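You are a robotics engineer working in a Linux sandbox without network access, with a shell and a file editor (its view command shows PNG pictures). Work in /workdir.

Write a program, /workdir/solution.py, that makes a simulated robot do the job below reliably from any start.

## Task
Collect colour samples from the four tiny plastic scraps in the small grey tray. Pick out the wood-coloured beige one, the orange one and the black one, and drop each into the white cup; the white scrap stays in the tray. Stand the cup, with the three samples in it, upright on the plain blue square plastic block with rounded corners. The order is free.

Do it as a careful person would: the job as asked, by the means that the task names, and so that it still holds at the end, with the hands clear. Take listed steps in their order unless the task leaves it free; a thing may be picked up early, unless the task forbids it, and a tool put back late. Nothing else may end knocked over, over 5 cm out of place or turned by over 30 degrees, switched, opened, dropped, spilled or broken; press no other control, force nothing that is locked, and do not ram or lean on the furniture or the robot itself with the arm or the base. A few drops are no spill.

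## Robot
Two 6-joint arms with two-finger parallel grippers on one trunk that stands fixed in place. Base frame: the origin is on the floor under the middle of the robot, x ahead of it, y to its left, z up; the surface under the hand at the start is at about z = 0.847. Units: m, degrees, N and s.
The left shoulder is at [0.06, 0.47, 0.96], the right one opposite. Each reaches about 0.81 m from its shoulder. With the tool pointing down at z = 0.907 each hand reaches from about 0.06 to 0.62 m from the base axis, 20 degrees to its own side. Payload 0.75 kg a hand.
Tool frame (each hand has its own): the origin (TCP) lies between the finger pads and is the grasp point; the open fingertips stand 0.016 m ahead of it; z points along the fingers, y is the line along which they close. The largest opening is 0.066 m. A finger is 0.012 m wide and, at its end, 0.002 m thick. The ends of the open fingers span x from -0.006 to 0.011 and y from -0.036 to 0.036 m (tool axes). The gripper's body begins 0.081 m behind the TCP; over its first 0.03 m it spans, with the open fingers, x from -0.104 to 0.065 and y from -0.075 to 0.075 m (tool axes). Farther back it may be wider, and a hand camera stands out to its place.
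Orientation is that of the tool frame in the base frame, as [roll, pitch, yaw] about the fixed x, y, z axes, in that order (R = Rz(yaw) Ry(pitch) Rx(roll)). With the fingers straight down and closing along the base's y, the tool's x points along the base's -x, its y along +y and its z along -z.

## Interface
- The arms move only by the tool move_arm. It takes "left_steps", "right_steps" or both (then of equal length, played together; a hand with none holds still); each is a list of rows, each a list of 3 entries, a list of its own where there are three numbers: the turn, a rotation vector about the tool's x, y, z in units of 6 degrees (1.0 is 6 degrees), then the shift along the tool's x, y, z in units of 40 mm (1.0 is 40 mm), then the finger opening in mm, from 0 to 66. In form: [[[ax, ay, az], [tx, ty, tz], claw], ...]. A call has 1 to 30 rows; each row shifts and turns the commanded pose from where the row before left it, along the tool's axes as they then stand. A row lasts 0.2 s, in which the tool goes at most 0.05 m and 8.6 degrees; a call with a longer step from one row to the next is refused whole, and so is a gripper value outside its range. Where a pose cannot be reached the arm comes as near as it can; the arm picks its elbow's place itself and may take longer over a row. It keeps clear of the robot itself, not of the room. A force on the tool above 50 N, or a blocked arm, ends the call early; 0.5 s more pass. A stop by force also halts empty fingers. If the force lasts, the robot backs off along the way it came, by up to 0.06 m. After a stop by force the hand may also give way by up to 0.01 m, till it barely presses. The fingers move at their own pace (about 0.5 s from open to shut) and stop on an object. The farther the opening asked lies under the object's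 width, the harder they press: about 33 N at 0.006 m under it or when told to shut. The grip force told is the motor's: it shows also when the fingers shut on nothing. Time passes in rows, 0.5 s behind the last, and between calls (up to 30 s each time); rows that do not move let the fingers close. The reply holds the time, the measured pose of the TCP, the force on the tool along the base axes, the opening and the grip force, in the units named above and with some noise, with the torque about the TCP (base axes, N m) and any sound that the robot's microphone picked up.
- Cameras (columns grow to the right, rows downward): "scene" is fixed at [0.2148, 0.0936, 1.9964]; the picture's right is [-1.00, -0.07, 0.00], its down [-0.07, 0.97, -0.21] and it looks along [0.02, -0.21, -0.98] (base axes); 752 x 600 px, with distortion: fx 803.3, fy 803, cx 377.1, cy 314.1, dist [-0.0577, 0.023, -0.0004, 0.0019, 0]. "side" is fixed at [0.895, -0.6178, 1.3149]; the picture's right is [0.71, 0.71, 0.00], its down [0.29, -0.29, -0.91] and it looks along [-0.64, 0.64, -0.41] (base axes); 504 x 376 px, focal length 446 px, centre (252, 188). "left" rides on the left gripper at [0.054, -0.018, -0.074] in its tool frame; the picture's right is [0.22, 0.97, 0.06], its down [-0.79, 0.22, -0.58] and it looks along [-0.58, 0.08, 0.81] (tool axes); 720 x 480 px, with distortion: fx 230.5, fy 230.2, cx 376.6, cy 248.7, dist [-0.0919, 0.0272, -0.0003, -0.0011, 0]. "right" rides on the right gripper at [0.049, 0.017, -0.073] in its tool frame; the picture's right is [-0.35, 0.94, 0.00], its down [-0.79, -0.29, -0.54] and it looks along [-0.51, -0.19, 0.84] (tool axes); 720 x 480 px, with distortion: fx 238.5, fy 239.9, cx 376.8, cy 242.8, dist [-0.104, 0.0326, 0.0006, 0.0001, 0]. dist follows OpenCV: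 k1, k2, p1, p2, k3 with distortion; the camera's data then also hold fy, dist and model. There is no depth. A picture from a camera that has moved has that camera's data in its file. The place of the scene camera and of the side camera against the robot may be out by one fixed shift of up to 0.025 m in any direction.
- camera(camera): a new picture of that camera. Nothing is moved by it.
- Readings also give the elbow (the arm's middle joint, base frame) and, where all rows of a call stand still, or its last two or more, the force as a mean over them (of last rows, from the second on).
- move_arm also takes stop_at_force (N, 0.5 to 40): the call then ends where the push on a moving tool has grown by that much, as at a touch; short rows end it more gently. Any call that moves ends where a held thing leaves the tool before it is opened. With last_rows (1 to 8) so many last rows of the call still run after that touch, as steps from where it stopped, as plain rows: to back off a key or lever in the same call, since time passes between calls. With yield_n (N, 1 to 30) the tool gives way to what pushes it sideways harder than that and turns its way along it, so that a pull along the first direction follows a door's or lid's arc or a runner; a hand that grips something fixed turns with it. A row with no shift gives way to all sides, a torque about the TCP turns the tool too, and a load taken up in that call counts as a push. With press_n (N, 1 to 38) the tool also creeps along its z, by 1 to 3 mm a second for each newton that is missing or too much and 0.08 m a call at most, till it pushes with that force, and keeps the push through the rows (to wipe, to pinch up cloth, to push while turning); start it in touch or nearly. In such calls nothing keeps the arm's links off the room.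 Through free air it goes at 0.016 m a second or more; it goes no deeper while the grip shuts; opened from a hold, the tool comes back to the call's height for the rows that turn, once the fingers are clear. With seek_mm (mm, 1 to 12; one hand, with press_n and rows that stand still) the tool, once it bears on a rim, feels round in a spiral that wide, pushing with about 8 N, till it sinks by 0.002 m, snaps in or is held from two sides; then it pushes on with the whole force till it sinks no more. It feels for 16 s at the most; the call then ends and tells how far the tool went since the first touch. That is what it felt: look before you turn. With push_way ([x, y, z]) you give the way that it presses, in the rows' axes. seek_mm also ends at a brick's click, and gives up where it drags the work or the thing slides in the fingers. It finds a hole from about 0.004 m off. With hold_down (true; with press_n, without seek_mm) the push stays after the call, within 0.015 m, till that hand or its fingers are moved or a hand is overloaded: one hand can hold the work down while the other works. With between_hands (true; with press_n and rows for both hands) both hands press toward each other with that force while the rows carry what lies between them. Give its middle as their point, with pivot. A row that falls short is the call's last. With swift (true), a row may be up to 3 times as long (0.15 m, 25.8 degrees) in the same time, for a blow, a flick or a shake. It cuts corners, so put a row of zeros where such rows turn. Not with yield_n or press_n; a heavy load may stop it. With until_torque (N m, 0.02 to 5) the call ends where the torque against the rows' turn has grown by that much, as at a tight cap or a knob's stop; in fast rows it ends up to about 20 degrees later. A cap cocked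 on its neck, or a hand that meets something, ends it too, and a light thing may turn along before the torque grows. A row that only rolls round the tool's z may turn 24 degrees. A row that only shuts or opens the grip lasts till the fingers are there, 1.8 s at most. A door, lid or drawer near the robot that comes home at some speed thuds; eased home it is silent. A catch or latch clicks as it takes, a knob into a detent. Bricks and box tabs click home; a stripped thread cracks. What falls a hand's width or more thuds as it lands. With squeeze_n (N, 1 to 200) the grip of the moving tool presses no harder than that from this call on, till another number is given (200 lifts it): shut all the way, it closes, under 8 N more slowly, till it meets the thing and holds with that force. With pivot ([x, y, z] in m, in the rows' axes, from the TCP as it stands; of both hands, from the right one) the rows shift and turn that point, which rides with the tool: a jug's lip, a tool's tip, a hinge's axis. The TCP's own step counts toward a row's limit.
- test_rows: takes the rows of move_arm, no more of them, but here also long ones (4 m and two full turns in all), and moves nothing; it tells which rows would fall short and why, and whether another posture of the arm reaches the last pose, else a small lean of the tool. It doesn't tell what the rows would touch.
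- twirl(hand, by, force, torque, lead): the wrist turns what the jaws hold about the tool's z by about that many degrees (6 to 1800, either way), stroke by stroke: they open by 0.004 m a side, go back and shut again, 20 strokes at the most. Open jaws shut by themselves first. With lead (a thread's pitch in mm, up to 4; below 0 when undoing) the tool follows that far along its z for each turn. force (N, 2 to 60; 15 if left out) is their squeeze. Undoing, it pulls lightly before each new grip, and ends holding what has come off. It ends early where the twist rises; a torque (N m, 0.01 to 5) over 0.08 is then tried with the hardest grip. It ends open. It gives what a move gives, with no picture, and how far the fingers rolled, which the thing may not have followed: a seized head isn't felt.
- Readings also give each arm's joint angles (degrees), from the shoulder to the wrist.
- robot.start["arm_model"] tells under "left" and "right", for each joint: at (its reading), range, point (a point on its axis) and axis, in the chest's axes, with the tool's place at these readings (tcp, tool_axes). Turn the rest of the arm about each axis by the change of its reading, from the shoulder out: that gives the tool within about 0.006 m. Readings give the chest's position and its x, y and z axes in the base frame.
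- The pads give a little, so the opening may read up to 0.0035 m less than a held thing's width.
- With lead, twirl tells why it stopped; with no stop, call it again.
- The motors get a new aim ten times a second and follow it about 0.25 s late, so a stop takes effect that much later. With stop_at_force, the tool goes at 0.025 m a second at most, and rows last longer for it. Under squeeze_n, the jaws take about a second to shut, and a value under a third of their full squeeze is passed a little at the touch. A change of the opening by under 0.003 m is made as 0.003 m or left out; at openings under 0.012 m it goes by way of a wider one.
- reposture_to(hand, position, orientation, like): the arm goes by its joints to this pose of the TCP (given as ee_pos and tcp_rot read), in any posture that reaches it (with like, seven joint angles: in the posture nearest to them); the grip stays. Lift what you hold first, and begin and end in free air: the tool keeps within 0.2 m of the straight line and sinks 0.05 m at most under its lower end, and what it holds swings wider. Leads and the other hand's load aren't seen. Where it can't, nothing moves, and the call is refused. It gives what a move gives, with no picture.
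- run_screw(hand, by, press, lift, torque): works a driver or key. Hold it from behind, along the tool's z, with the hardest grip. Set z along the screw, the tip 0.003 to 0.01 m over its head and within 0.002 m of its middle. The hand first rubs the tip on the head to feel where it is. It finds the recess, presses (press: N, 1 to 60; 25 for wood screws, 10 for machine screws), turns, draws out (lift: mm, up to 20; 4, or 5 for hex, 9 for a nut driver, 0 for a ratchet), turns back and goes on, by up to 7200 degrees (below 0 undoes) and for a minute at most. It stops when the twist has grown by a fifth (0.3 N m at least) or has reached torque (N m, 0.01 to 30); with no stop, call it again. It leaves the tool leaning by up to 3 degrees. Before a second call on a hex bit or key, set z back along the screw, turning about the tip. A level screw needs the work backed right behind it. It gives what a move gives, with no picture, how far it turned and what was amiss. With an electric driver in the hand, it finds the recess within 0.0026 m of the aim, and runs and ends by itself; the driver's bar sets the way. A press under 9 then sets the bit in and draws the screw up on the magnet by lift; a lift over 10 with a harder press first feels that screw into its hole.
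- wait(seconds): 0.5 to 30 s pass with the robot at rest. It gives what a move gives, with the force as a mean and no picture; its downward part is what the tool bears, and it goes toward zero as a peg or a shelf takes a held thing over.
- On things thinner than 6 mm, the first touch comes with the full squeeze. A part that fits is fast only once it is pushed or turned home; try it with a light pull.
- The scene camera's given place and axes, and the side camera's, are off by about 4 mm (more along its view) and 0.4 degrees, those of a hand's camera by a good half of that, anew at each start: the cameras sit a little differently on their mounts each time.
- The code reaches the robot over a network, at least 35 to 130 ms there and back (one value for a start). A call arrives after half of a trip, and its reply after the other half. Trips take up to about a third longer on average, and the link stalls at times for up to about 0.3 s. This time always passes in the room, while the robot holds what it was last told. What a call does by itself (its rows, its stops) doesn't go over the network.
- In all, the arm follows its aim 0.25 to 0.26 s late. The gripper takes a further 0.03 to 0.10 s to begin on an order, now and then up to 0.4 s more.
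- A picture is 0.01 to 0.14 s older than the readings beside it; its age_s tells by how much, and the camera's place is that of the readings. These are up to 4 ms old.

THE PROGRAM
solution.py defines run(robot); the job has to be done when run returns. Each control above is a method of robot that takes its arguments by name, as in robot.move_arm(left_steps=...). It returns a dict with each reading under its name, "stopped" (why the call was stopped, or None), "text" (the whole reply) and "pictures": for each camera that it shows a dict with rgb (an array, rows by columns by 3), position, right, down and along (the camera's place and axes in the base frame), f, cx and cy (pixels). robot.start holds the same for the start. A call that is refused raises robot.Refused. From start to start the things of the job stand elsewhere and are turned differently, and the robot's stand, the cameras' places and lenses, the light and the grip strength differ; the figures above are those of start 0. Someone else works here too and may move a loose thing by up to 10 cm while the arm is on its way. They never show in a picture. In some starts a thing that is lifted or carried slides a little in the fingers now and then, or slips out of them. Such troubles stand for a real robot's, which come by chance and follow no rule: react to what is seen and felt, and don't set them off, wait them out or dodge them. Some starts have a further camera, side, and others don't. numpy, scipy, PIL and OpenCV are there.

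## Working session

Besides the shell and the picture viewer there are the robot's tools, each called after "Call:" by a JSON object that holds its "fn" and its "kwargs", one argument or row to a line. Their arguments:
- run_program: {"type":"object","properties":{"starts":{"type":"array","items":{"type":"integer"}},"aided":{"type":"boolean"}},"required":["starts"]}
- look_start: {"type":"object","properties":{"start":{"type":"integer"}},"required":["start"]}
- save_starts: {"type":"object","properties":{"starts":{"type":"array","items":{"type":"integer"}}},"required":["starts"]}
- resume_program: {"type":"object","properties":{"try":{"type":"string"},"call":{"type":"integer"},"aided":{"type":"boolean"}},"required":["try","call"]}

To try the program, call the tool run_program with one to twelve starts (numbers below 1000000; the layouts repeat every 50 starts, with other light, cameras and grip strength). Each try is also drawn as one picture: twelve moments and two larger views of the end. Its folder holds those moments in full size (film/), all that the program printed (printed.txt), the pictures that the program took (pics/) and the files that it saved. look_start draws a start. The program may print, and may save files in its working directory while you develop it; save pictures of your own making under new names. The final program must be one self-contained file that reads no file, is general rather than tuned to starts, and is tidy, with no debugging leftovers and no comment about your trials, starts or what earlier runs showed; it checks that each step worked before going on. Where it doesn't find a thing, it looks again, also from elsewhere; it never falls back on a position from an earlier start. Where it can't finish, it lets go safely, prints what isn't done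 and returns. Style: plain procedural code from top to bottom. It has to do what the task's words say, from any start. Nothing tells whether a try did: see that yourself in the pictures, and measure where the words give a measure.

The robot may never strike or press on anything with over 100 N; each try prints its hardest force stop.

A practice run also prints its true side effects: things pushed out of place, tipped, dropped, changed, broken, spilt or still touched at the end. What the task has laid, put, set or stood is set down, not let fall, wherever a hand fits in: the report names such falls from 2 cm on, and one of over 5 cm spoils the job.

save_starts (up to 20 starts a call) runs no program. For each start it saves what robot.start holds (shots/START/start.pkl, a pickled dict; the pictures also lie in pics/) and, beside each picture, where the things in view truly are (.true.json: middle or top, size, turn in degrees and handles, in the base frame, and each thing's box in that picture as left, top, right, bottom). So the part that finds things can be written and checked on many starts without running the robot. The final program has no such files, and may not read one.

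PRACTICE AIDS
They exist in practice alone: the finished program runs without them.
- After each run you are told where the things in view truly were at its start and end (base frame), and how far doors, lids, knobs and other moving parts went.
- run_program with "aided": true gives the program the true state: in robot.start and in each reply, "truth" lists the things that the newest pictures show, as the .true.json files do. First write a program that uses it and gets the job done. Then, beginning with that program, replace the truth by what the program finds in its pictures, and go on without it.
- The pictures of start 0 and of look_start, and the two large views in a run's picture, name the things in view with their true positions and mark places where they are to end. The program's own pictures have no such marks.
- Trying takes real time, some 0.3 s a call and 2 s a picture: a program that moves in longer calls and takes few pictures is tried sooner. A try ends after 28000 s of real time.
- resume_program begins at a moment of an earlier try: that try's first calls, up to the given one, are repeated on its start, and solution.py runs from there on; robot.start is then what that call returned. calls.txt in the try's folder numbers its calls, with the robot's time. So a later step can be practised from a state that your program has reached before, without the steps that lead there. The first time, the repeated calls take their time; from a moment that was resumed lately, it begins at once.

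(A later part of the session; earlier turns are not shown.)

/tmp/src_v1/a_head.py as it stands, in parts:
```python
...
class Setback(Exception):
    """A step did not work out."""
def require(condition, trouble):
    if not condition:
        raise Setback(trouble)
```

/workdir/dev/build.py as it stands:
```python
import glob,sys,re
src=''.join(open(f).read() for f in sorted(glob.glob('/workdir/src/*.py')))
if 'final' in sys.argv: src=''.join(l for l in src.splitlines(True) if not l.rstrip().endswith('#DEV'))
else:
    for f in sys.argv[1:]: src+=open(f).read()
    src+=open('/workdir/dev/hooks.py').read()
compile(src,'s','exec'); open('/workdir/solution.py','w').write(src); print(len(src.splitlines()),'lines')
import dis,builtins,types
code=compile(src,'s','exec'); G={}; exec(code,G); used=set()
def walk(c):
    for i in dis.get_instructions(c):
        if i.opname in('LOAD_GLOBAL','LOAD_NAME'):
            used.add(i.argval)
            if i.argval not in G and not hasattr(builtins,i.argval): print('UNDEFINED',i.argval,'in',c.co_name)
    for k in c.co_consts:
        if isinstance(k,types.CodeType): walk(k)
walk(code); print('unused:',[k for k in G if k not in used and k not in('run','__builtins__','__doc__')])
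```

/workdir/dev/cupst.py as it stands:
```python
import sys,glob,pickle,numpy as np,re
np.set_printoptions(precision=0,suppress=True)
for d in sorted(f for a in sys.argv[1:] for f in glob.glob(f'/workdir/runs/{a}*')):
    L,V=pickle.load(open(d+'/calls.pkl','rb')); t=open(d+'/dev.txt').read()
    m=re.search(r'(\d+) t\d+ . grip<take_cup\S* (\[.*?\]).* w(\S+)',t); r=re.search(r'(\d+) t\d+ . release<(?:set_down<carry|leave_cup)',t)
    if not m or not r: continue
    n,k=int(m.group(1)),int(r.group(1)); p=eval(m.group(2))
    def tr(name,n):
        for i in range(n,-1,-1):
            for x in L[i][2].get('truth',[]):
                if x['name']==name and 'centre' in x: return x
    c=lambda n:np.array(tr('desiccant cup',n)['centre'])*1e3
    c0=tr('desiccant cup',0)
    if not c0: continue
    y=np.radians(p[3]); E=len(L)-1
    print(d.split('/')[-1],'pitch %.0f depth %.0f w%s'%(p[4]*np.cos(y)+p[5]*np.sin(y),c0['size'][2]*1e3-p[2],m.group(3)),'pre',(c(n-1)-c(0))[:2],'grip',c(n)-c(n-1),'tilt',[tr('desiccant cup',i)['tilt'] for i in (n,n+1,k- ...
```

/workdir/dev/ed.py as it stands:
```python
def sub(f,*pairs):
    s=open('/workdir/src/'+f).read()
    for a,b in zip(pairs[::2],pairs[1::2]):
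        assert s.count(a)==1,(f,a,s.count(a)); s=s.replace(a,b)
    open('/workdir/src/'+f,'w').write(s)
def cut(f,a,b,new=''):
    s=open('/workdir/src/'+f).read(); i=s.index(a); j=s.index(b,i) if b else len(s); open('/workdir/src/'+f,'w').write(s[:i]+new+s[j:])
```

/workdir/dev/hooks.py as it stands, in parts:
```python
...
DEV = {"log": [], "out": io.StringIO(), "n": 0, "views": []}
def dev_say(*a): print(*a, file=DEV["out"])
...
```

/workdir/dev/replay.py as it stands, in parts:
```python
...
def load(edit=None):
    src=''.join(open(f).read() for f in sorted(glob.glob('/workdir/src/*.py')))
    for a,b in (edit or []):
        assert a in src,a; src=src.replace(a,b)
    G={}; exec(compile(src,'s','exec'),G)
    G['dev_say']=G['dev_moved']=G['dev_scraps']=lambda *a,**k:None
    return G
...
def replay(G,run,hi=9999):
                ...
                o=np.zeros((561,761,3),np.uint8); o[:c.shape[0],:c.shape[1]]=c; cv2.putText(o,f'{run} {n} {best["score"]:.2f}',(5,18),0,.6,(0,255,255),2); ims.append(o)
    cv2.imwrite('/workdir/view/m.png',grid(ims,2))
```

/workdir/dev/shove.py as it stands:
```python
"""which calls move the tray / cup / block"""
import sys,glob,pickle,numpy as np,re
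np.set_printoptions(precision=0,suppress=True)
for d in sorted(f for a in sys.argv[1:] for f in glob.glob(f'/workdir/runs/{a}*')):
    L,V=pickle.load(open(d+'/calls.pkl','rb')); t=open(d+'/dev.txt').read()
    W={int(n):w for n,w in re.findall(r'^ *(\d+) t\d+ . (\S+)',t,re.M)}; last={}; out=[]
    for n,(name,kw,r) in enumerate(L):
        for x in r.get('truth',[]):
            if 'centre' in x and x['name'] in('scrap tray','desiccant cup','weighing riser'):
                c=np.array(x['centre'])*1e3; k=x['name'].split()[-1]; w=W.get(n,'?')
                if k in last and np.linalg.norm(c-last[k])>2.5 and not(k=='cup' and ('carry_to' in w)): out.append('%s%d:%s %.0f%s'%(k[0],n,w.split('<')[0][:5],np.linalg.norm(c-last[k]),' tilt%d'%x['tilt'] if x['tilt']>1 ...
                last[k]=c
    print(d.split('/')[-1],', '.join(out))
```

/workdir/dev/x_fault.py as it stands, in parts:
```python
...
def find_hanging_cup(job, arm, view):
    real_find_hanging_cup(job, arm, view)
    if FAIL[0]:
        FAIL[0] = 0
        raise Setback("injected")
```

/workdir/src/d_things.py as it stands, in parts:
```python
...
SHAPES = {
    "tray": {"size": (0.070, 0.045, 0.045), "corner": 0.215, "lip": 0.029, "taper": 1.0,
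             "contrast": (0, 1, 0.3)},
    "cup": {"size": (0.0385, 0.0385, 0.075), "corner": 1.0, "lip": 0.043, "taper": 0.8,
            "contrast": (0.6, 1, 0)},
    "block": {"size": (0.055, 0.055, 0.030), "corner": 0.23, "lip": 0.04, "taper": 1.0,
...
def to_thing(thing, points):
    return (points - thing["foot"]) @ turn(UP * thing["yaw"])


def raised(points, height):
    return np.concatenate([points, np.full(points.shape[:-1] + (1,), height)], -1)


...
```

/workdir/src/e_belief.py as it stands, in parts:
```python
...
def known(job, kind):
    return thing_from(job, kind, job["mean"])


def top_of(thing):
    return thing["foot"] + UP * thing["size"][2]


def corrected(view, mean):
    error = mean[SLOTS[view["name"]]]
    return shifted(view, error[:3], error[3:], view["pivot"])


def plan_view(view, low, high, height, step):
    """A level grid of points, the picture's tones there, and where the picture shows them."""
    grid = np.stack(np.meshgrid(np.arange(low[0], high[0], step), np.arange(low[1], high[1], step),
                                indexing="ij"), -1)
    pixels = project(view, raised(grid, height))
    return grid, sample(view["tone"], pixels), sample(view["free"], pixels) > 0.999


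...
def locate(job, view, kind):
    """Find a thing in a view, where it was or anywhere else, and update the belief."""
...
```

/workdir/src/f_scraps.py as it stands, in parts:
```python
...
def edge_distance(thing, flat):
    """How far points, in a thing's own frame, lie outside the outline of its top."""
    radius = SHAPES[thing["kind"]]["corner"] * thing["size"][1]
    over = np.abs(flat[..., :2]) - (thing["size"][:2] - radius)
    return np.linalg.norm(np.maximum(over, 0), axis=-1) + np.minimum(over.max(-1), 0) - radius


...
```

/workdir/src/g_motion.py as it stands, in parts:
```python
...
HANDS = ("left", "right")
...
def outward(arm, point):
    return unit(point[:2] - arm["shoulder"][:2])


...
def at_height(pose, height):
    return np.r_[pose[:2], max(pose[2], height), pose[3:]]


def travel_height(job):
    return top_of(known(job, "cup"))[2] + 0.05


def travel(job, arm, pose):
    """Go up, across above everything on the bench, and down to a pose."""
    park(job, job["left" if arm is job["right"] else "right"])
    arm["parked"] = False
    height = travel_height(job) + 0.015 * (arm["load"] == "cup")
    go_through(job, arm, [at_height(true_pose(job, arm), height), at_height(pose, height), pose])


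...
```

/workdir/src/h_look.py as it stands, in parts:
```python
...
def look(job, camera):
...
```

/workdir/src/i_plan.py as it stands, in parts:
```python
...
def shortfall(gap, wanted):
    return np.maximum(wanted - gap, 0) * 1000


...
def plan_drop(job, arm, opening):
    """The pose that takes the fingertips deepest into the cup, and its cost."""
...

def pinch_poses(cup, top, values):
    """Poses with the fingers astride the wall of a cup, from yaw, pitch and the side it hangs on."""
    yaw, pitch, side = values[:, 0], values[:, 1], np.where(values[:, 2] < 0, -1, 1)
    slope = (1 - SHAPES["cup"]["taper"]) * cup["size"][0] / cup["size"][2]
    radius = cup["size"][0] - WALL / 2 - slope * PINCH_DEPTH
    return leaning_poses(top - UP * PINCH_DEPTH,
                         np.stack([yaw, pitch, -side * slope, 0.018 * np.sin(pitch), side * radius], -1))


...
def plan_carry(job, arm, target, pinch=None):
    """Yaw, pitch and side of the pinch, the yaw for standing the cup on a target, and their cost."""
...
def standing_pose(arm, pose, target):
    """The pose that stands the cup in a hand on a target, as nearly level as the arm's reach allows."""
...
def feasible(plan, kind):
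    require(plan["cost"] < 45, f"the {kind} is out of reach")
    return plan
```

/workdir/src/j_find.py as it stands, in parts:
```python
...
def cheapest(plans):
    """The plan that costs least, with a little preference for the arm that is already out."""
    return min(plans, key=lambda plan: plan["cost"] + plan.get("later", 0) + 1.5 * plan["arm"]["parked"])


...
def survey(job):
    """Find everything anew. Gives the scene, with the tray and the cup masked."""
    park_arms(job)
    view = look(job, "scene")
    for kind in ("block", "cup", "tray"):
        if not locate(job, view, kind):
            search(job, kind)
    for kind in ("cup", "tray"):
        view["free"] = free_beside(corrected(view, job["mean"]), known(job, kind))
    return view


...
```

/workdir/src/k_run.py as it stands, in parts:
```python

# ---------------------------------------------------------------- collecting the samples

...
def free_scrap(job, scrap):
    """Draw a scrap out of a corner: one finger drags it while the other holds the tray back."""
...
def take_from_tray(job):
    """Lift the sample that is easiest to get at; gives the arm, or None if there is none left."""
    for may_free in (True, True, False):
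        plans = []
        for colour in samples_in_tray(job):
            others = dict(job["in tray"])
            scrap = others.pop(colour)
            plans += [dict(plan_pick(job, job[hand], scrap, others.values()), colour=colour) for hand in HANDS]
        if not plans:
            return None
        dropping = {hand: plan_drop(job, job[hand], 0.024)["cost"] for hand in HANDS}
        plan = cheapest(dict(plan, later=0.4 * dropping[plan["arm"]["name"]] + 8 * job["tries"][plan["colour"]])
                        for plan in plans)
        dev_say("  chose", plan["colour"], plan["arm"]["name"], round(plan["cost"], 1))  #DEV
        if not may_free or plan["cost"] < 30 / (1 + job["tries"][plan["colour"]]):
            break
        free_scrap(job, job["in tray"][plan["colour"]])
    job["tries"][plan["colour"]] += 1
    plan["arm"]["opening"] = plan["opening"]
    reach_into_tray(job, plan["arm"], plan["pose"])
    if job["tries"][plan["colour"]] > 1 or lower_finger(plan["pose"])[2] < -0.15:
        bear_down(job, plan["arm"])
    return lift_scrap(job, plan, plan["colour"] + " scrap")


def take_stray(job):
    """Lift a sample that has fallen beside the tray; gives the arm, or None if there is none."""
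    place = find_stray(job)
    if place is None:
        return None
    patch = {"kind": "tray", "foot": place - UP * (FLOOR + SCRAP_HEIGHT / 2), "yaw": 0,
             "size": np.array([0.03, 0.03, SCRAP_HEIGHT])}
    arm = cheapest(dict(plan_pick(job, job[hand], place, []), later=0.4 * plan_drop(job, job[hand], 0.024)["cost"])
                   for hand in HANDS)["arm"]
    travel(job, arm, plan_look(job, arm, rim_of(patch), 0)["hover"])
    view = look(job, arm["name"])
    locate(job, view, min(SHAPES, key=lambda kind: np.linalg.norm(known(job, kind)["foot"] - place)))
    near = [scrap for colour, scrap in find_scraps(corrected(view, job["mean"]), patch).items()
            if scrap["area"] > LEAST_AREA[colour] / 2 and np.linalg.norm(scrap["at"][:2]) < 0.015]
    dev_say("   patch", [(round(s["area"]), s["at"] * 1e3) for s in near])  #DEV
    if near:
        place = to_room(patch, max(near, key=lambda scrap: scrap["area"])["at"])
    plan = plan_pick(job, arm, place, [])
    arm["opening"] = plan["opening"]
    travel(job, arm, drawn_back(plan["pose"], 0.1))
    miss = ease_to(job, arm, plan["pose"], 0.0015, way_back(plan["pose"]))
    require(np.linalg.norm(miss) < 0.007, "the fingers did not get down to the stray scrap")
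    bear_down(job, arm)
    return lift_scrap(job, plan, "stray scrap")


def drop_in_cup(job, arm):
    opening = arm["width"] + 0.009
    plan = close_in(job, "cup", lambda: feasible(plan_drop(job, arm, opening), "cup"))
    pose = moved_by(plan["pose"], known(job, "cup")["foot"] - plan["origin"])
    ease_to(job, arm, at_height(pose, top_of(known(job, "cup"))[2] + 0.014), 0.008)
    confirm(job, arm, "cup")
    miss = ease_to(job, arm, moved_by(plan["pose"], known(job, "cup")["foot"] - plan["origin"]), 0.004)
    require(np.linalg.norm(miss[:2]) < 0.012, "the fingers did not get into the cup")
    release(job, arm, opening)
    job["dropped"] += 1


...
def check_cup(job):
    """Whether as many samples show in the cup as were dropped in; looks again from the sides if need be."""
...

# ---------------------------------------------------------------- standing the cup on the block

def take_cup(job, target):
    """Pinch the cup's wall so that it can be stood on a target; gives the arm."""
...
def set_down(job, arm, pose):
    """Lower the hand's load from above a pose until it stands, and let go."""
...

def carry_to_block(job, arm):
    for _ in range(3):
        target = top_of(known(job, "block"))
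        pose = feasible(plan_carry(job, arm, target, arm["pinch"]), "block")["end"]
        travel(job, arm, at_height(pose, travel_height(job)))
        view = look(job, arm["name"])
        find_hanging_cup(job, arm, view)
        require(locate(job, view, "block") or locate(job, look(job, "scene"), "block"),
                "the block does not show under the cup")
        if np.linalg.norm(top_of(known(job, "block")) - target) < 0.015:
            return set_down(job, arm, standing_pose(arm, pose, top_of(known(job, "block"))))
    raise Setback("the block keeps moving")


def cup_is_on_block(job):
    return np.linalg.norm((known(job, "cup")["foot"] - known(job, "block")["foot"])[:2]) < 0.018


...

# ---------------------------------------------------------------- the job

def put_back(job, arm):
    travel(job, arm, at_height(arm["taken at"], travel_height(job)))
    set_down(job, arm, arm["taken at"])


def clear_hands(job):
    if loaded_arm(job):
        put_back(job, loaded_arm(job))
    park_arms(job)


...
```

```bash
cd /workdir/dev && python3 - <<'E'
from ed import *
sub('i_plan.py','''def pinch_poses(cup, top, values):''','''def reaches_cup(job, arm):
    return plan_drop(job, arm, 0.024)["cost"] < 35


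def delivery_cost(job, arm):
    """A cost for getting a scrap from a hand into the cup, which can be brought nearer if need be."""
    return 0.4 * min(plan_drop(job, arm, 0.024)["cost"], 60)


def pinch_poses(cup, top, values):''')
s=open('/workdir/src/j_find.py').read()
s+='''

def bare_spot(job, arm):
    """A spot of bare bench near the cup that lies well within an arm's reach."""
    view, step = corrected(survey(job), job["mean"]), 0.004
    ideal = arm["shoulder"][:2] + 0.68 * outward(arm, known(job, "cup")["foot"])
    grid, tone, shown = plan_view(view, ideal - 0.16, ideal + 0.16, job["mean"][0], step)
    require(shown.any(), "the bench near the cup does not show")
    spots = raised(grid, job["mean"][0])
    bare = ndimage.gaussian_filter(np.linalg.norm(tone - np.median(tone[shown], 0), axis=-1) * shown, 1) < 0.35
    for thing in (known(job, "tray"), known(job, "block")):
        bare &= edge_distance(thing, to_thing(thing, spots)) > 0.02
    room = step * ndimage.distance_transform_edt(ndimage.binary_erosion(bare))
    best = (1000 * np.linalg.norm(grid - ideal, axis=-1) + 5 * shortfall(room, 0.055)).argmin()
    dev_say("   bare spot", ideal * 1e3, spots.reshape(-1, 3)[best] * 1e3, room.flat[best]); job["dbg"] = tone, bare, best  #DEV
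    require(room.flat[best] > 0.04, "there is no room to stand the cup nearer")
    return spots.reshape(-1, 3)[best]
'''
open('/workdir/src/j_find.py','w').write(s)

s=open('/workdir/src/k_run.py').read()
a=s.index('# ---------------------------------------------------------------- collecting the samples')
b=s.index('# ---------------------------------------------------------------- standing the cup on the block')
c=s.index('def cup_is_on_block')
d=s.index('# ---------------------------------------------------------------- the job')
e=s.index('def put_back'); f=s.index('def clear_hands')
moving=s[b:c].replace('standing the cup on the block','moving the cup')
moving=moving.replace('def carry_to_block',s[e:f]+'def carry_to_block')
s=s[:a]+moving+s[a:b]+s[d:e]+s[c:d]+s[f:]
open('/workdir/src/k_run.py','w').write(s)
cut('k_run.py','def carry_to_block','# ---------------------------------------------------------------- collecting','''def carry_over(job, arm, target):
    """Bring the cup over a target; gives the pose for standing it there and the hand's picture."""
    pose = feasible(plan_carry(job, arm, target, arm["pinch"]), "cup's place")["end"]
    travel(job, arm, at_height(pose, travel_height(job)))
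    view = look(job, arm["name"])
    find_hanging_cup(job, arm, view)
    return pose, view


def carry_to_block(job, arm):
    for _ in range(3):
        target = top_of(known(job, "block"))
        pose, view = carry_over(job, arm, target)
        require(locate(job, view, "block") or locate(job, look(job, "scene"), "block"),
                "the block does not show under the cup")
        if np.linalg.norm(top_of(known(job, "block")) - target) < 0.015:
            return set_down(job, arm, standing_pose(arm, pose, top_of(known(job, "block"))))
    raise Setback("the block keeps moving")


def bring_cup_nearer(job, arm):
    """Stand the cup on the bench within the reach of an arm."""
    target = bare_spot(job, arm)
    carrier = take_cup(job, target)
    set_down(job, carrier, standing_pose(carrier, carry_over(job, carrier, target)[0], target))
    require(reaches_cup(job, arm), "the cup is still out of reach")


''')
sub('k_run.py','for may_free in (True, True, False):','for may_prepare in (True, True, True, False):',
'''        dropping = {hand: plan_drop(job, job[hand], 0.024)["cost"] for hand in HANDS}
        plan = cheapest(dict(plan, later=0.4 * dropping[plan["arm"]["name"]] + 8 * job["tries"][plan["colour"]])
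''','''        delivery = {hand: delivery_cost(job, job[hand]) for hand in HANDS}
        plan = cheapest(dict(plan, later=delivery[plan["arm"]["name"]] + 8 * job["tries"][plan["colour"]])
''',
'''        if not may_free or plan["cost"] < 30 / (1 + job["tries"][plan["colour"]]):
            break
        free_scrap(job, job["in tray"][plan["colour"]])
''','''        if may_prepare and plan["cost"] > 30 / (1 + job["tries"][plan["colour"]]):
            free_scrap(job, job["in tray"][plan["colour"]])
        elif may_prepare and not reaches_cup(job, plan["arm"]):
            bring_cup_nearer(job, plan["arm"])
        else:
            break
''',
'''later=0.4 * plan_drop(job, job[hand], 0.024)["cost"])''','''later=delivery_cost(job, job[hand]))''',
'''        drop_in_cup(job, arm)
        require(check_cup(job), "a sample does not show in the cup")
''','''        if reaches_cup(job, arm):
            drop_in_cup(job, arm)
            require(check_cup(job), "a sample does not show in the cup")
        else:
            put_back(job, arm)
            bring_cup_nearer(job, arm)
''')
E
cd /workdir && python3 dev/build.py && cat > dev/baretest.py <<'E'
from replay import *
G=load(); ims=[]
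for d in sorted(glob.glob('/workdir/runs/031_*')+glob.glob('/workdir/runs/035_*')+glob.glob('/workdir/runs/025_*'))[:24]:
    run=d.split('/')[-1]
    for n,kind,ok,best,job,view,R in replay(G,run,4): pass
    view=dict(view)
    for kind in ("cup","tray"): view["free"]=G['free_beside'](G['corrected'](view,job["mean"]),G['known'](job,kind))
    G['survey']=lambda job:view
    arm=job['left' if G['known'](job,'cup')['foot'][1]<0 else 'right']
    try: t=G['bare_spot'](job,arm)
    except Exception as e: print(run,e)
    tone,bare,best=job['dbg']
    l=tone[...,0]; r=l+tone[...,1]/2-tone[...,2]/3; b=l-tone[...,1]/2-tone[...,2]/3; g=l+2*tone[...,2]/3
    im=np.uint8(np.clip(np.exp(np.stack([b,g,r],-1))-10,0,255)); im=cv2.resize(im,None,fx=3,fy=3)
    m=cv2.resize(np.uint8(bare),None,fx=3,fy=3,interpolation=0); im[(m-cv2.erode(m,np.ones((3,3))))>0]=(255,0,255)
    i,j=np.unravel_index(best,bare.shape); cv2.circle(im,(int(3*j),int(3*i)),29,(0,255,0),2); cv2.putText(im,run[9:],(3,14),0,.5,(0,255,255))
    ims.append(im[:240,:240])
cv2.imwrite('/workdir/view/m.png',grid(ims,6))
E
cd dev && python3 baretest.py
```

```text
1471 lines
unused: ['time']
```

View /workdir/view/m.png

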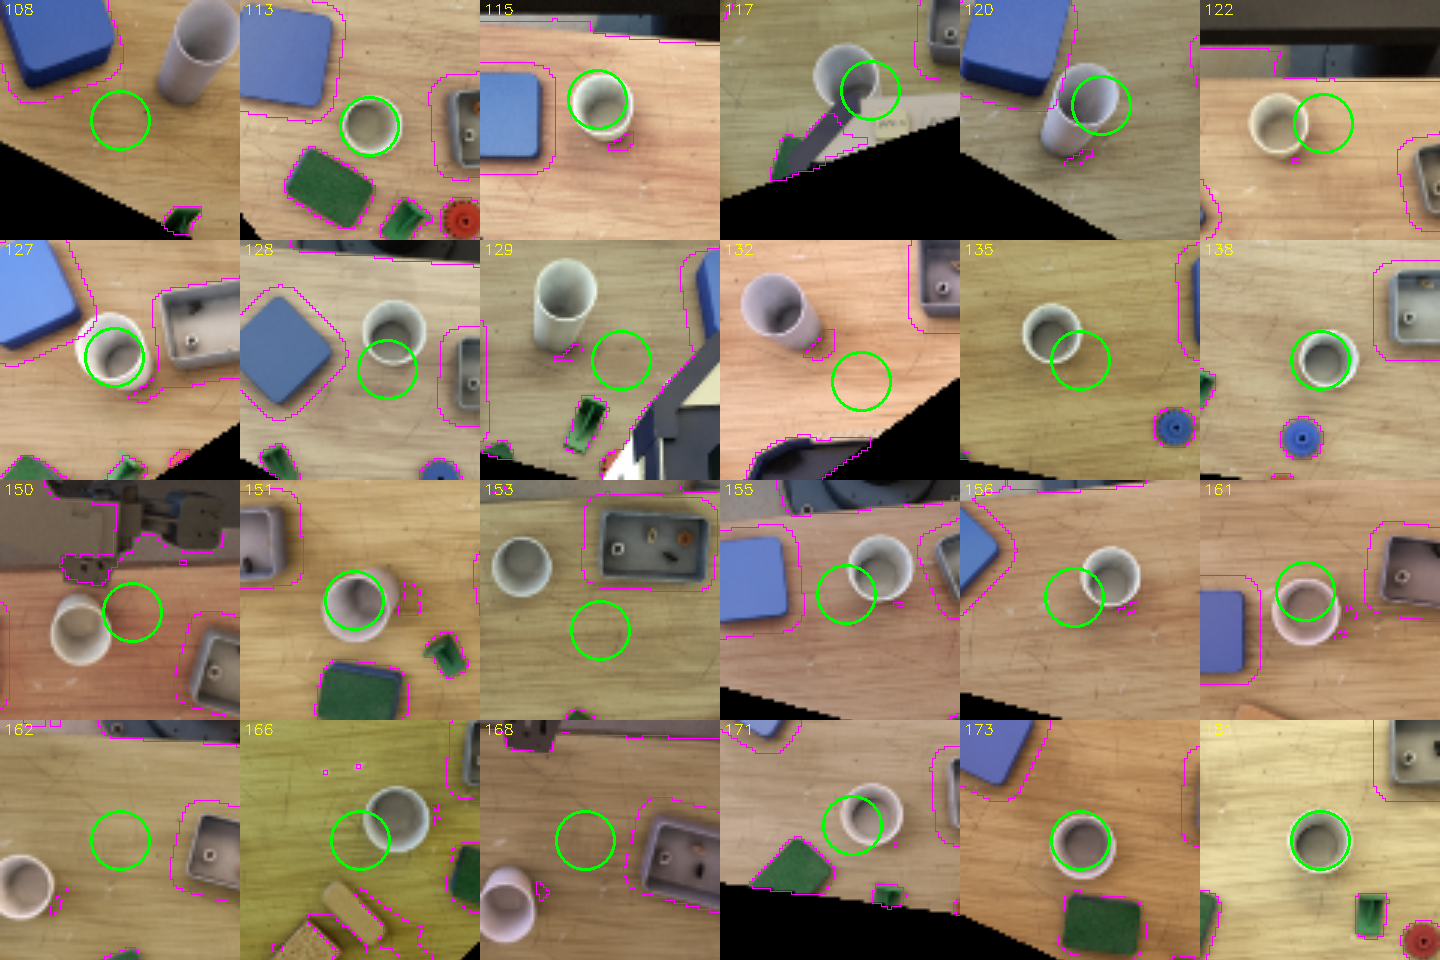

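```bash
cd /workdir/dev && python3 - <<'E'
from ed import *
sub('j_find.py','''    bare = ndimage.gaussian_filter(np.linalg.norm(tone - np.median(tone[shown], 0), axis=-1) * shown, 1) < 0.35
    for thing in (known(job, "tray"), known(job, "block")):
        bare &= edge_distance(thing, to_thing(thing, spots)) > 0.02
''','''    plain = ndimage.gaussian_filter(np.linalg.norm(tone - np.median(tone[shown], 0), axis=-1) * shown, 1) < 0.35
    beside = {kind: edge_distance(known(job, kind), to_thing(known(job, kind), spots)) < 0.02 for kind in SHAPES}
    bare = (plain | beside["cup"]) & ~beside["tray"] & ~beside["block"]
''')
E
cd /workdir && python3 dev/build.py
```

```text
1471 lines
unused: ['time']
```

Call:
{"fn": "run_program", "kwargs": {
  "starts": [46],
  "aided": true
}}

```text
start 46: the program ran to its end; ended at 219 s after 147 calls; force stops 0; side effects: none; picture: runs/037_start46/film.png
truly, at the start (base frame, m): purge scrap middle [0.407, 0.104, 0.854], turned -153.0 degrees; desiccant cup middle [0.495, -0.188, 0.879], turned 169.0 degrees; purge scrap middle [0.448, 0.093, 0.854], turned -109.0 degrees; purge scrap middle [0.447, 0.047, 0.854], turned -93.0 degrees; weighing riser top [0.447, -0.296, 0.876], turned -139.0 degrees; scrap tray middle [0.44, 0.067, 0.867], turned -88.0 degrees; weighing riser middle [0.447, -0.296, 0.86], turned -135.0 degrees; purge scrap middle [0.451, 0.02, 0.854], turned -88.0 degrees; sponge middle [0.594, -0.221, 0.86]; printed bracket middle [0.651, -0.107, 0.865], turned 1.0 degrees; printed gear middle [0.644, 0.093, 0.852], turned 39.0 degrees
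truly, at the end (base frame, m): purge scrap middle [0.438, -0.29, 0.886], turned 99.0 degrees; desiccant cup middle [0.448, -0.299, 0.911], turned 156.0 degrees; purge scrap middle [0.442, -0.307, 0.886], turned 70.0 degrees; purge scrap middle [0.457, -0.311, 0.887], turned 166.0 degrees; weighing riser top [0.448, -0.296, 0.876], turned -139.0 degrees; weighing riser middle [0.448, -0.296, 0.86], turned -135.0 degrees; scrap tray middle [0.436, 0.071, 0.867], turned -86.0 degrees
truly, parts that move: printer nine bed slides from -220 (shut) to 24 (open) mm: -120 at the start, -120 to -120 on the way, -120 at the end
Done.
```

```bash
cd /workdir && grep -n "chose\|bare\|hanging\|carry \|drop " runs/037_start46/dev.txt | sed -n 8,40p; python3 dev/cupst.py 037; python3 dev/shove.py 037
```

```text
77:  drop right [  3.8  12.5  -0.    6.1   0.  -13.8] 13.3
78:  chose orange right 7.9
79:  drop right [ 84.    0.8   5.9  -1.    3.2 -14.1] 13.3
100:  drop right [ 11.    1.8   5.8  -0.8   3.1 -13.8] 13.4
101:  drop right [ -0.1  13.2   0.1   4.8   0.3 -14. ] 13.2
128:  drop left [-80.9  57.   26.4 -12.   -6.   10. ] 68.0
129:  drop right [  6.9   4.3   0.5   3.3   0.1 -12.6] 14.1
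130:  chose beige left 1.7
131:  drop left [-81.5  57.   27.1 -12.   -0.6  10. ] 74.3
136:   bare spot [436.6 -96.3] [436.6 -96.3 844.6] 0.076
137:  carry left [-74.4  51.3  -1.  -74.4] 216.0
138:  carry right [36.   0.1  0.3 47.6] 0.0
153:  carry right [36.   0.1  0.3 47.7] 0.0
155:   hanging [-0.  -0.1  2.   0.2  1.4  0.1] 0.68
174:  drop left [-70.8  40.5   0.3   6.1  -0.3  -1. ] 19.6
182:  drop left [-39.3  39.6  -8.2   7.9  -4.2  -0.9] 19.7
183:  drop right [ 21.2   0.1  -0.1  -0.5   0.3 -11.9] 14.2
184:  chose beige left 3.1
185:  drop left [-45.1  39.2  -8.5   4.8  -6.6  -1.1] 19.5
206:  drop left [-66.1  41.    0.5   5.3   0.   -0.8] 19.7
207:  drop left [-55.5  41.5   4.1   8.8   2.8  -2.2] 18.9
230:  carry left [-73.8  51.3  -1.  -80.7] 434.6
231:  carry right [41.2  0.1 -0.5 20.7] 0.0
235:  carry left [-74.3  51.3  -0.5 -81.4] 434.5
236:  carry right [49.  -0.2  0.3 28.5] 0.0
255:  carry right [49.  -0.2  0.3 28.3] 0.0
257:   hanging [ 0.  -1.1 -0.1  1.4 -0.8 -1.1] 0.85
037_start46 pitch -1 depth 24 w2.5 pre [0. 0.] grip [-1. -1.  0.] tilt [0, 1, 0] release [0. 0. 0.] leave [  13. -198.] off [ 0. -3.]
037_start46 t47:grip 5, c73:go_th 133, c75:ease_ 35, c76:ease_ 18, c77:ease_ 8, c78:ease_ 5, c79:ease_ 9, c80:ease_ 5, c128:go_th 205
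```

View /workdir/runs/037_start46/film.png

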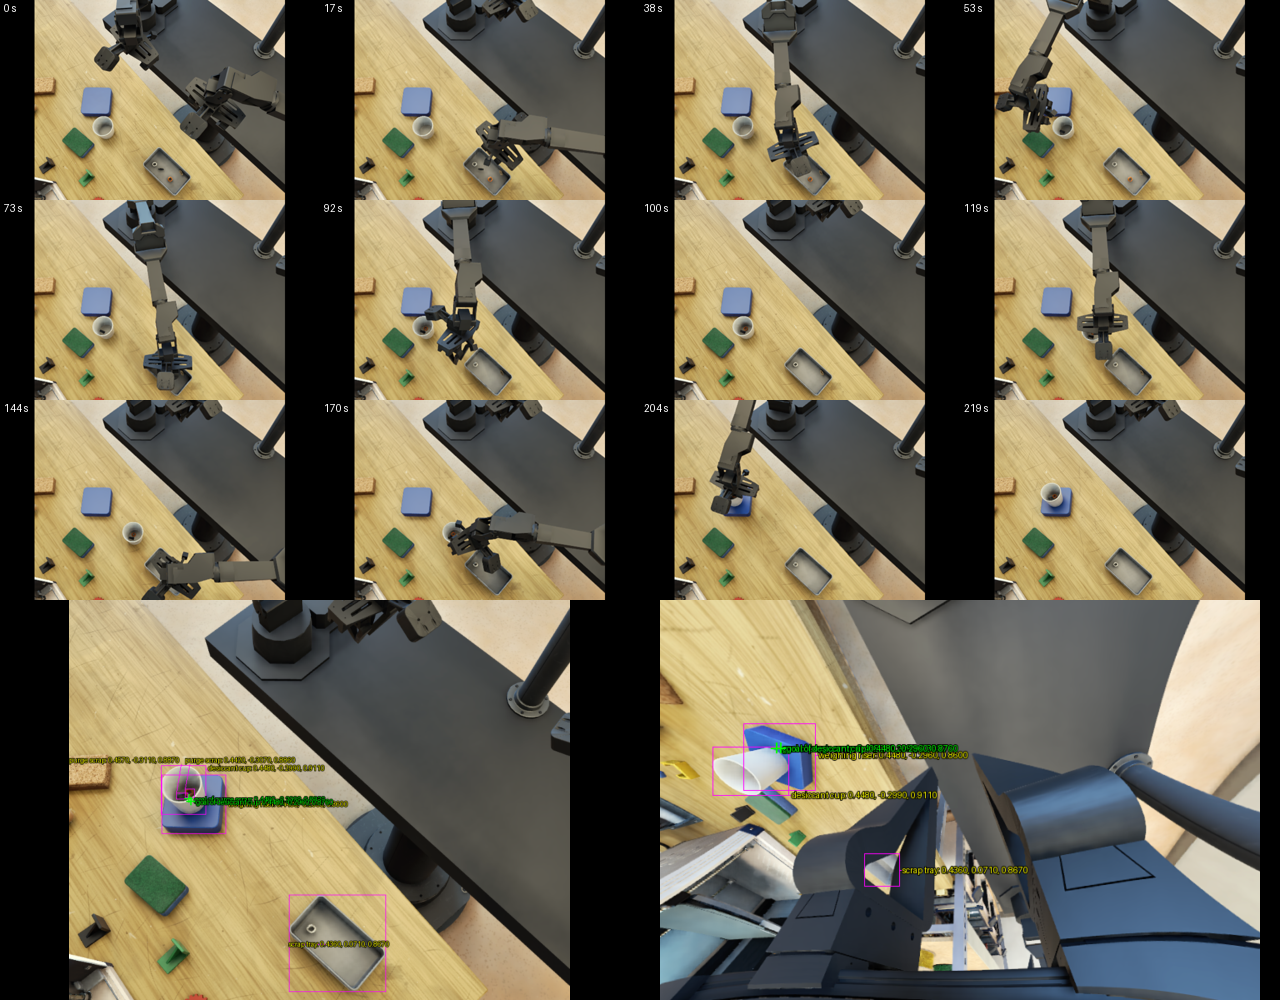

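```bash
cd /workdir && cat > dev/x_reach.py <<'E'


# ---- force the left arm to pick, and let it find out late that the cup is too far
real_plan_pick = plan_pick
def plan_pick(job, arm, scrap, others):
    plan = real_plan_pick(job, arm, scrap, others)
    plan["cost"] += 100 * (arm["name"] == "right")
    return plan
real_reaches_cup = reaches_cup
LIE = [1]
def reaches_cup(job, arm):
    if LIE[0]:
        LIE[0] = 0
        return True
    return real_reaches_cup(job, arm)
E
python3 dev/build.py dev/x_reach.py
```

```text
1486 lines
unused: ['time']
```

Call:
{"fn": "run_program", "kwargs": {
  "starts": [260,268,298,296],
  "aided": true
}}

```text
start 260: the program ran to its end; ended at 268 s after 180 calls; force stops 0; side effects: none; picture: runs/038_start260/film.png
truly, at the start (base frame, m): purge scrap middle [0.368, 0.008, 0.856], turned 141.0 degrees; desiccant cup middle [0.409, -0.246, 0.881], turned -1.0 degrees; purge scrap middle [0.416, 0.014, 0.856], turned -85.0 degrees; purge scrap middle [0.394, 0.039, 0.856], turned -104.0 degrees; weighing riser top [0.418, -0.451, 0.876], turned 15.0 degrees; weighing riser middle [0.418, -0.451, 0.861], turned 19.0 degrees; sanding block middle [0.563, -0.346, 0.861], turned -26.0 degrees; sponge middle [0.544, -0.125, 0.862]; nail brush middle [0.595, -0.208, 0.863], turned -159.0 degrees; purge scrap middle [0.399, -0.027, 0.856], turned -93.0 degrees; filament spool middle [0.509, 0.818, 0.989], turned -36.0 degrees; scrap tray middle [0.391, 0.016, 0.867], turned -93.0 degrees; printed gear middle [0.59, 0.218, 0.854], turned -112.0 degrees; printer nine screen middle [0.679, 0.245, 1.303], turned to -0.0 degrees (shut -12.0, open 25.0); printed clip middle [0.594, -0.528, 0.854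], turned 55.0 degrees; printed bracket middle [0.694, -0.107, 0.865], turned -1.0 degrees
truly, at the end (base frame, m): purge scrap middle [0.404, -0.444, 0.887], turned 9.0 degrees; desiccant cup middle [0.417, -0.452, 0.912], turned -34.0 degrees; purge scrap middle [0.416, -0.454, 0.888], turned 36.0 degrees; weighing riser top [0.418, -0.451, 0.876], turned 15.0 degrees; scrap tray middle [0.39, 0.014, 0.867], turned -93.0 degrees; purge scrap middle [0.399, -0.027, 0.856], turned -93.0 degrees
truly, parts that move: printer nine screen turns from -12 (shut) to 25 (open) degrees: -0 at the start, -0 to -0 on the way, -0 at the end; dryer heat dial turns from -50 (shut) to 50 (open) degrees: -50 at the start, -50 to -50 on the way, -50 at the end; dryer start key slides from 0 (shut) to 2 (open) mm: -0 at the start, -0 to -0 on the way, -0 at the end
Done.

start 268: the program ran to its end; ended at 256 s after 195 calls; force stops 0; side effects: scrap is still touched; picture: runs/038_start268/film.png
truly, at the start (base frame, m): purge scrap middle [0.365, -0.018, 0.86], turned -162.0 degrees; desiccant cup middle [0.421, -0.266, 0.886], turned -37.0 degrees; purge scrap middle [0.361, 0.05, 0.86], turned -149.0 degrees; purge scrap middle [0.393, -0.016, 0.86], turned -57.0 degrees; weighing riser top [0.291, -0.476, 0.88], turned -162.0 degrees; weighing riser middle [0.291, -0.476, 0.865], turned -158.0 degrees; purge scrap middle [0.375, -0.063, 0.86], turned -104.0 degrees; scrap tray middle [0.377, -0.016, 0.873], turned -104.0 degrees; printed clip middle [0.497, -0.52, 0.858], turned 69.0 degrees; filament spool middle [0.531, 0.777, 0.993], turned -38.0 degrees; sponge middle [0.568, -0.134, 0.866]; nail brush middle [0.618, -0.23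, 0.867], turned -157.0 degrees; sanding block middle [0.607, -0.444, 0.865], turned -22.0 degrees
truly, at the end (base frame, m): purge scrap middle [0.298, -0.494, 0.892], turned 16.0 degrees; desiccant cup middle [0.293, -0.475, 0.917], turned -71.0 degrees; purge scrap middle [0.072, -0.224, 1.064], turned -29.0 degrees; purge scrap middle [0.31, -0.483, 0.892], turned 154.0 degrees; weighing riser top [0.291, -0.476, 0.88], turned -162.0 degrees; purge scrap middle [0.36, -0.063, 0.86], turned -105.0 degrees; weighing riser middle [0.291, -0.476, 0.865], turned -158.0 degrees; scrap tray middle [0.357, -0.015, 0.873], turned -105.0 degrees
Not done: the orange scrap is not seen in the cup

start 298: the program ran to its end; ended at 561 s after 445 calls; force stops 0; side effects: none; picture: runs/038_start298/film.png
truly, at the start (base frame, m): purge scrap middle [0.347, -0.034, 0.867], turned -170.0 degrees; desiccant cup middle [0.292, -0.311, 0.895], turned 159.0 degrees; purge scrap middle [0.372, 0.027, 0.867], turned 118.0 degrees; purge scrap middle [0.394, -0.02, 0.867], turned -32.0 degrees; weighing riser top [0.311, -0.454, 0.885], turned 144.0 degrees; weighing riser middle [0.311, -0.454, 0.871], turned 148.0 degrees; filament spool middle [0.528, 0.772, 1.0], turned -36.0 degrees
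truly, at the end (base frame, m): purge scrap middle [0.328, -0.453, 0.896], turned 5.0 degrees; desiccant cup middle [0.312, -0.453, 0.923], turned 144.0 degrees; purge scrap middle [0.311, -0.456, 0.895], turned -157.0 degrees; purge scrap middle [0.311, -0.439, 0.896], turned -25.0 degrees; weighing riser top [0.311, -0.454, 0.885], turned 144.0 degrees; weighing riser middle [0.311, -0.454, 0.871], turned 148.0 degrees; purge scrap middle [0.386, -0.085, 0.867], turned -90.0 degrees; scrap tray middle [0.377, -0.037, 0.881], turned -90.0 degrees
Setback: the cup is still out of reach
Setback: the cup is still out of reach
Setback: the cup is still out of reach
Setback: the cup is still out of reach
Setback: the cup is still out of reach
Setback: the cup is still out of reach
Setback: the cup is still out of reach
Setback: the cup is not seen to stand free
Done.

start 296: the program ran to its end; ended at 231 s after 168 calls; force stops 0; side effects: none; picture: runs/038_start296/film.png
truly, at the start (base frame, m): purge scrap middle [0.407, 0.104, 0.854], turned -153.0 degrees; desiccant cup middle [0.495, -0.188, 0.879], turned 169.0 degrees; purge scrap middle [0.448, 0.093, 0.854], turned -109.0 degrees; purge scrap middle [0.447, 0.047, 0.854], turned -93.0 degrees; weighing riser top [0.447, -0.296, 0.876], turned -139.0 degrees; scrap tray middle [0.44, 0.067, 0.867], turned -88.0 degrees; purge scrap middle [0.451, 0.02, 0.854], turned -88.0 degrees; weighing riser middle [0.447, -0.296, 0.86], turned -135.0 degrees; sponge middle [0.594, -0.221, 0.86]; printed gear middle [0.644, 0.093, 0.852], turned 39.0 degrees
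truly, at the end (base frame, m): purge scrap middle [0.434, -0.306, 0.887], turned 150.0 degrees; desiccant cup middle [0.447, -0.298, 0.911], turned 156.0 degrees; weighing riser top [0.447, -0.296, 0.876], turned -139.0 degrees; weighing riser middle [0.447, -0.296, 0.86], turned -135.0 degrees
truly, parts that move: printer nine screen turns from -12 (shut) to 25 (open) degrees: -0 at the start, -0 to -0 on the way, -0 at the end; printer nine bed slides from -220 (shut) to 24 (open) mm: -120 at the start, -120 to -120 on the way, -120 at the end
Done.
```

```bash
cd /workdir && grep -n "chose\|bare\|free \|SETBACK\|stray\|scraps" runs/038_start268/dev.txt | cut -c1-170| head -40; echo; grep -n "chose\|bare\|free \|SETBACK" runs/038_start298/dev.txt | cut -c1-150 | head -40
```

```text
12:  7   scraps ora a193 (59.8 32.3) bei a118 (-4.9 11.7) whi a129 (-45.0 -9.9) bla a118 (3.8 -14.9)
21:  chose beige left 0.3
64:   bare spot [ 360.4 -140. ] [ 348.4 -160.   851.7] 0.05571355310873648
109: 57   scraps ora a203 (57.3 31.9) bei a104 (-2.6 8.7) whi a114 (-45.2 -10.4) bla a112 (3.9 -15.8)
118:  chose black left 0.6
160: 82   scraps ora a0 (-0.2 -0.2) bei a0 (-0.2 -0.2) whi a0 (-0.2 -0.2) bla a152 (14.0 2.2)
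165: 84   scraps ora a188 (59.4 31.6) bei a110 (1.8 7.8) whi a123 (-43.3 -11.0) bla a0 (51.0 39.1)
172:  chose beige left 0.3
214:110   scraps ora a0 (-0.5 -0.5) bei a118 (16.0 -4.9) whi a0 (5.8 -13.4) bla a128 (-12.4 -15.0)
219:112   scraps ora a183 (59.7 31.7) bei a2 (67.6 40.3) whi a115 (-40.8 -11.0) bla a0 (50.3 39.7)
224:  chose orange left 70.5
225:  free left [-7.7 -1.3 11.8  1.4 -0.4] 11.6
226:  free right [ 2.1 -5.4 24.7  0.1 -0.1] 3.9
255:131   scraps ora a179 (58.6 33.1) bei a0 (47.1 36.7) whi a117 (-42.0 -12.3) bla a0 (48.0 39.6)
260:  chose orange left 69.3
261:  free left [-1.9  0.1 11.5  0.  -0.3] 14.9
262:  free right [ 8.9 -6.5 26.1  0.1 -0.4] 4.5
290:149   scraps ora a0 (-0.1 -0.1) bei a0 (-0.1 -0.1) whi a105 (-45.5 -16.0) bla a0 (59.7 39.1)
295:151   scraps ora a0 (-0.1 -0.1) bei a0 (-44.9 -15.2) whi a110 (-45.1 -16.1) bla a0 (58.1 39.0)
300:153   scraps ora a0 (-0.0 -0.1) bei a0 (-0.0 -0.1) whi a82 (-45.0 -16.7) bla a1 (-47.0 -27.1)
305:   stray [346.  78.] 0.04
352:181   scraps ora a0 (-0.2 -0.2) bei a125 (7.1 -17.6) whi a0 (-0.2 -0.2) bla a65 (18.7 -6.8)
361:185   scraps ora a0 (-0.4 -0.5) bei a0 (-0.4 -0.5) whi a95 (-44.9 -15.7) bla a0 (61.0 39.6)
366:187   scraps ora a0 (-0.3 -0.5) bei a0 (-0.3 -0.5) whi a121 (-45.0 -15.8) bla a0 (60.2 39.5)
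371:189   scraps ora a0 (-0.3 -0.5) bei a0 (-0.3 -0.5) whi a104 (-45.0 -16.0) bla a0 (-65.0 -28.4)
376:   stray [ 326. -456.] 0.1
381:193   scraps ora a0 (-0.3 -0.3) bei a124 (8.2 -18.2) whi a0 (-0.3 -0.3) bla a60 (19.3 -7.5)

21:  chose black left 1.0
62:   bare spot [ 249.4 -183.2] [ 285.4 -299.2  858.9] 0.0417612260356422
101:SETBACK the cup is still out of reach
119:  chose orange left 4.2
125:   bare spot [ 252.3 -182.3] [ 280.3 -294.3  859.7] 0.048
169:SETBACK the cup is still out of reach
187:  chose orange left 4.9
193:   bare spot [ 248.6 -183.4] [ 276.6 -287.4  859.2] 0.05366563145999496
234:SETBACK the cup is still out of reach
252:  chose orange left 5.1
258:   bare spot [ 247.1 -183.8] [ 275.1 -283.8  859.1] 0.05261178575186362
297:SETBACK the cup is still out of reach
315:  chose orange left 5.1
321:   bare spot [ 246.5 -184. ] [ 274.5 -284.   859.1] 0.054405882034941774
367:SETBACK the cup is still out of reach
385:  chose beige left 5.2
391:   bare spot [ 244.9 -184.4] [ 272.9 -280.4  858.8] 0.053366656256505336
430:SETBACK the cup is still out of reach
448:  chose orange left 5.8
454:   bare spot [ 246.1 -184.1] [ 274.1 -280.1  858.8] 0.054405882034941774
491:SETBACK the cup is still out of reach
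556:  chose beige left 5.2
562:   bare spot [ 237.7 -186.4] [ 129.7 -174.4  857.8] 0.048
627:  chose orange left 2.6
682:  chose beige left 8.4
752:  chose black left 1.2
881:SETBACK the cup is not seen to stand free
```

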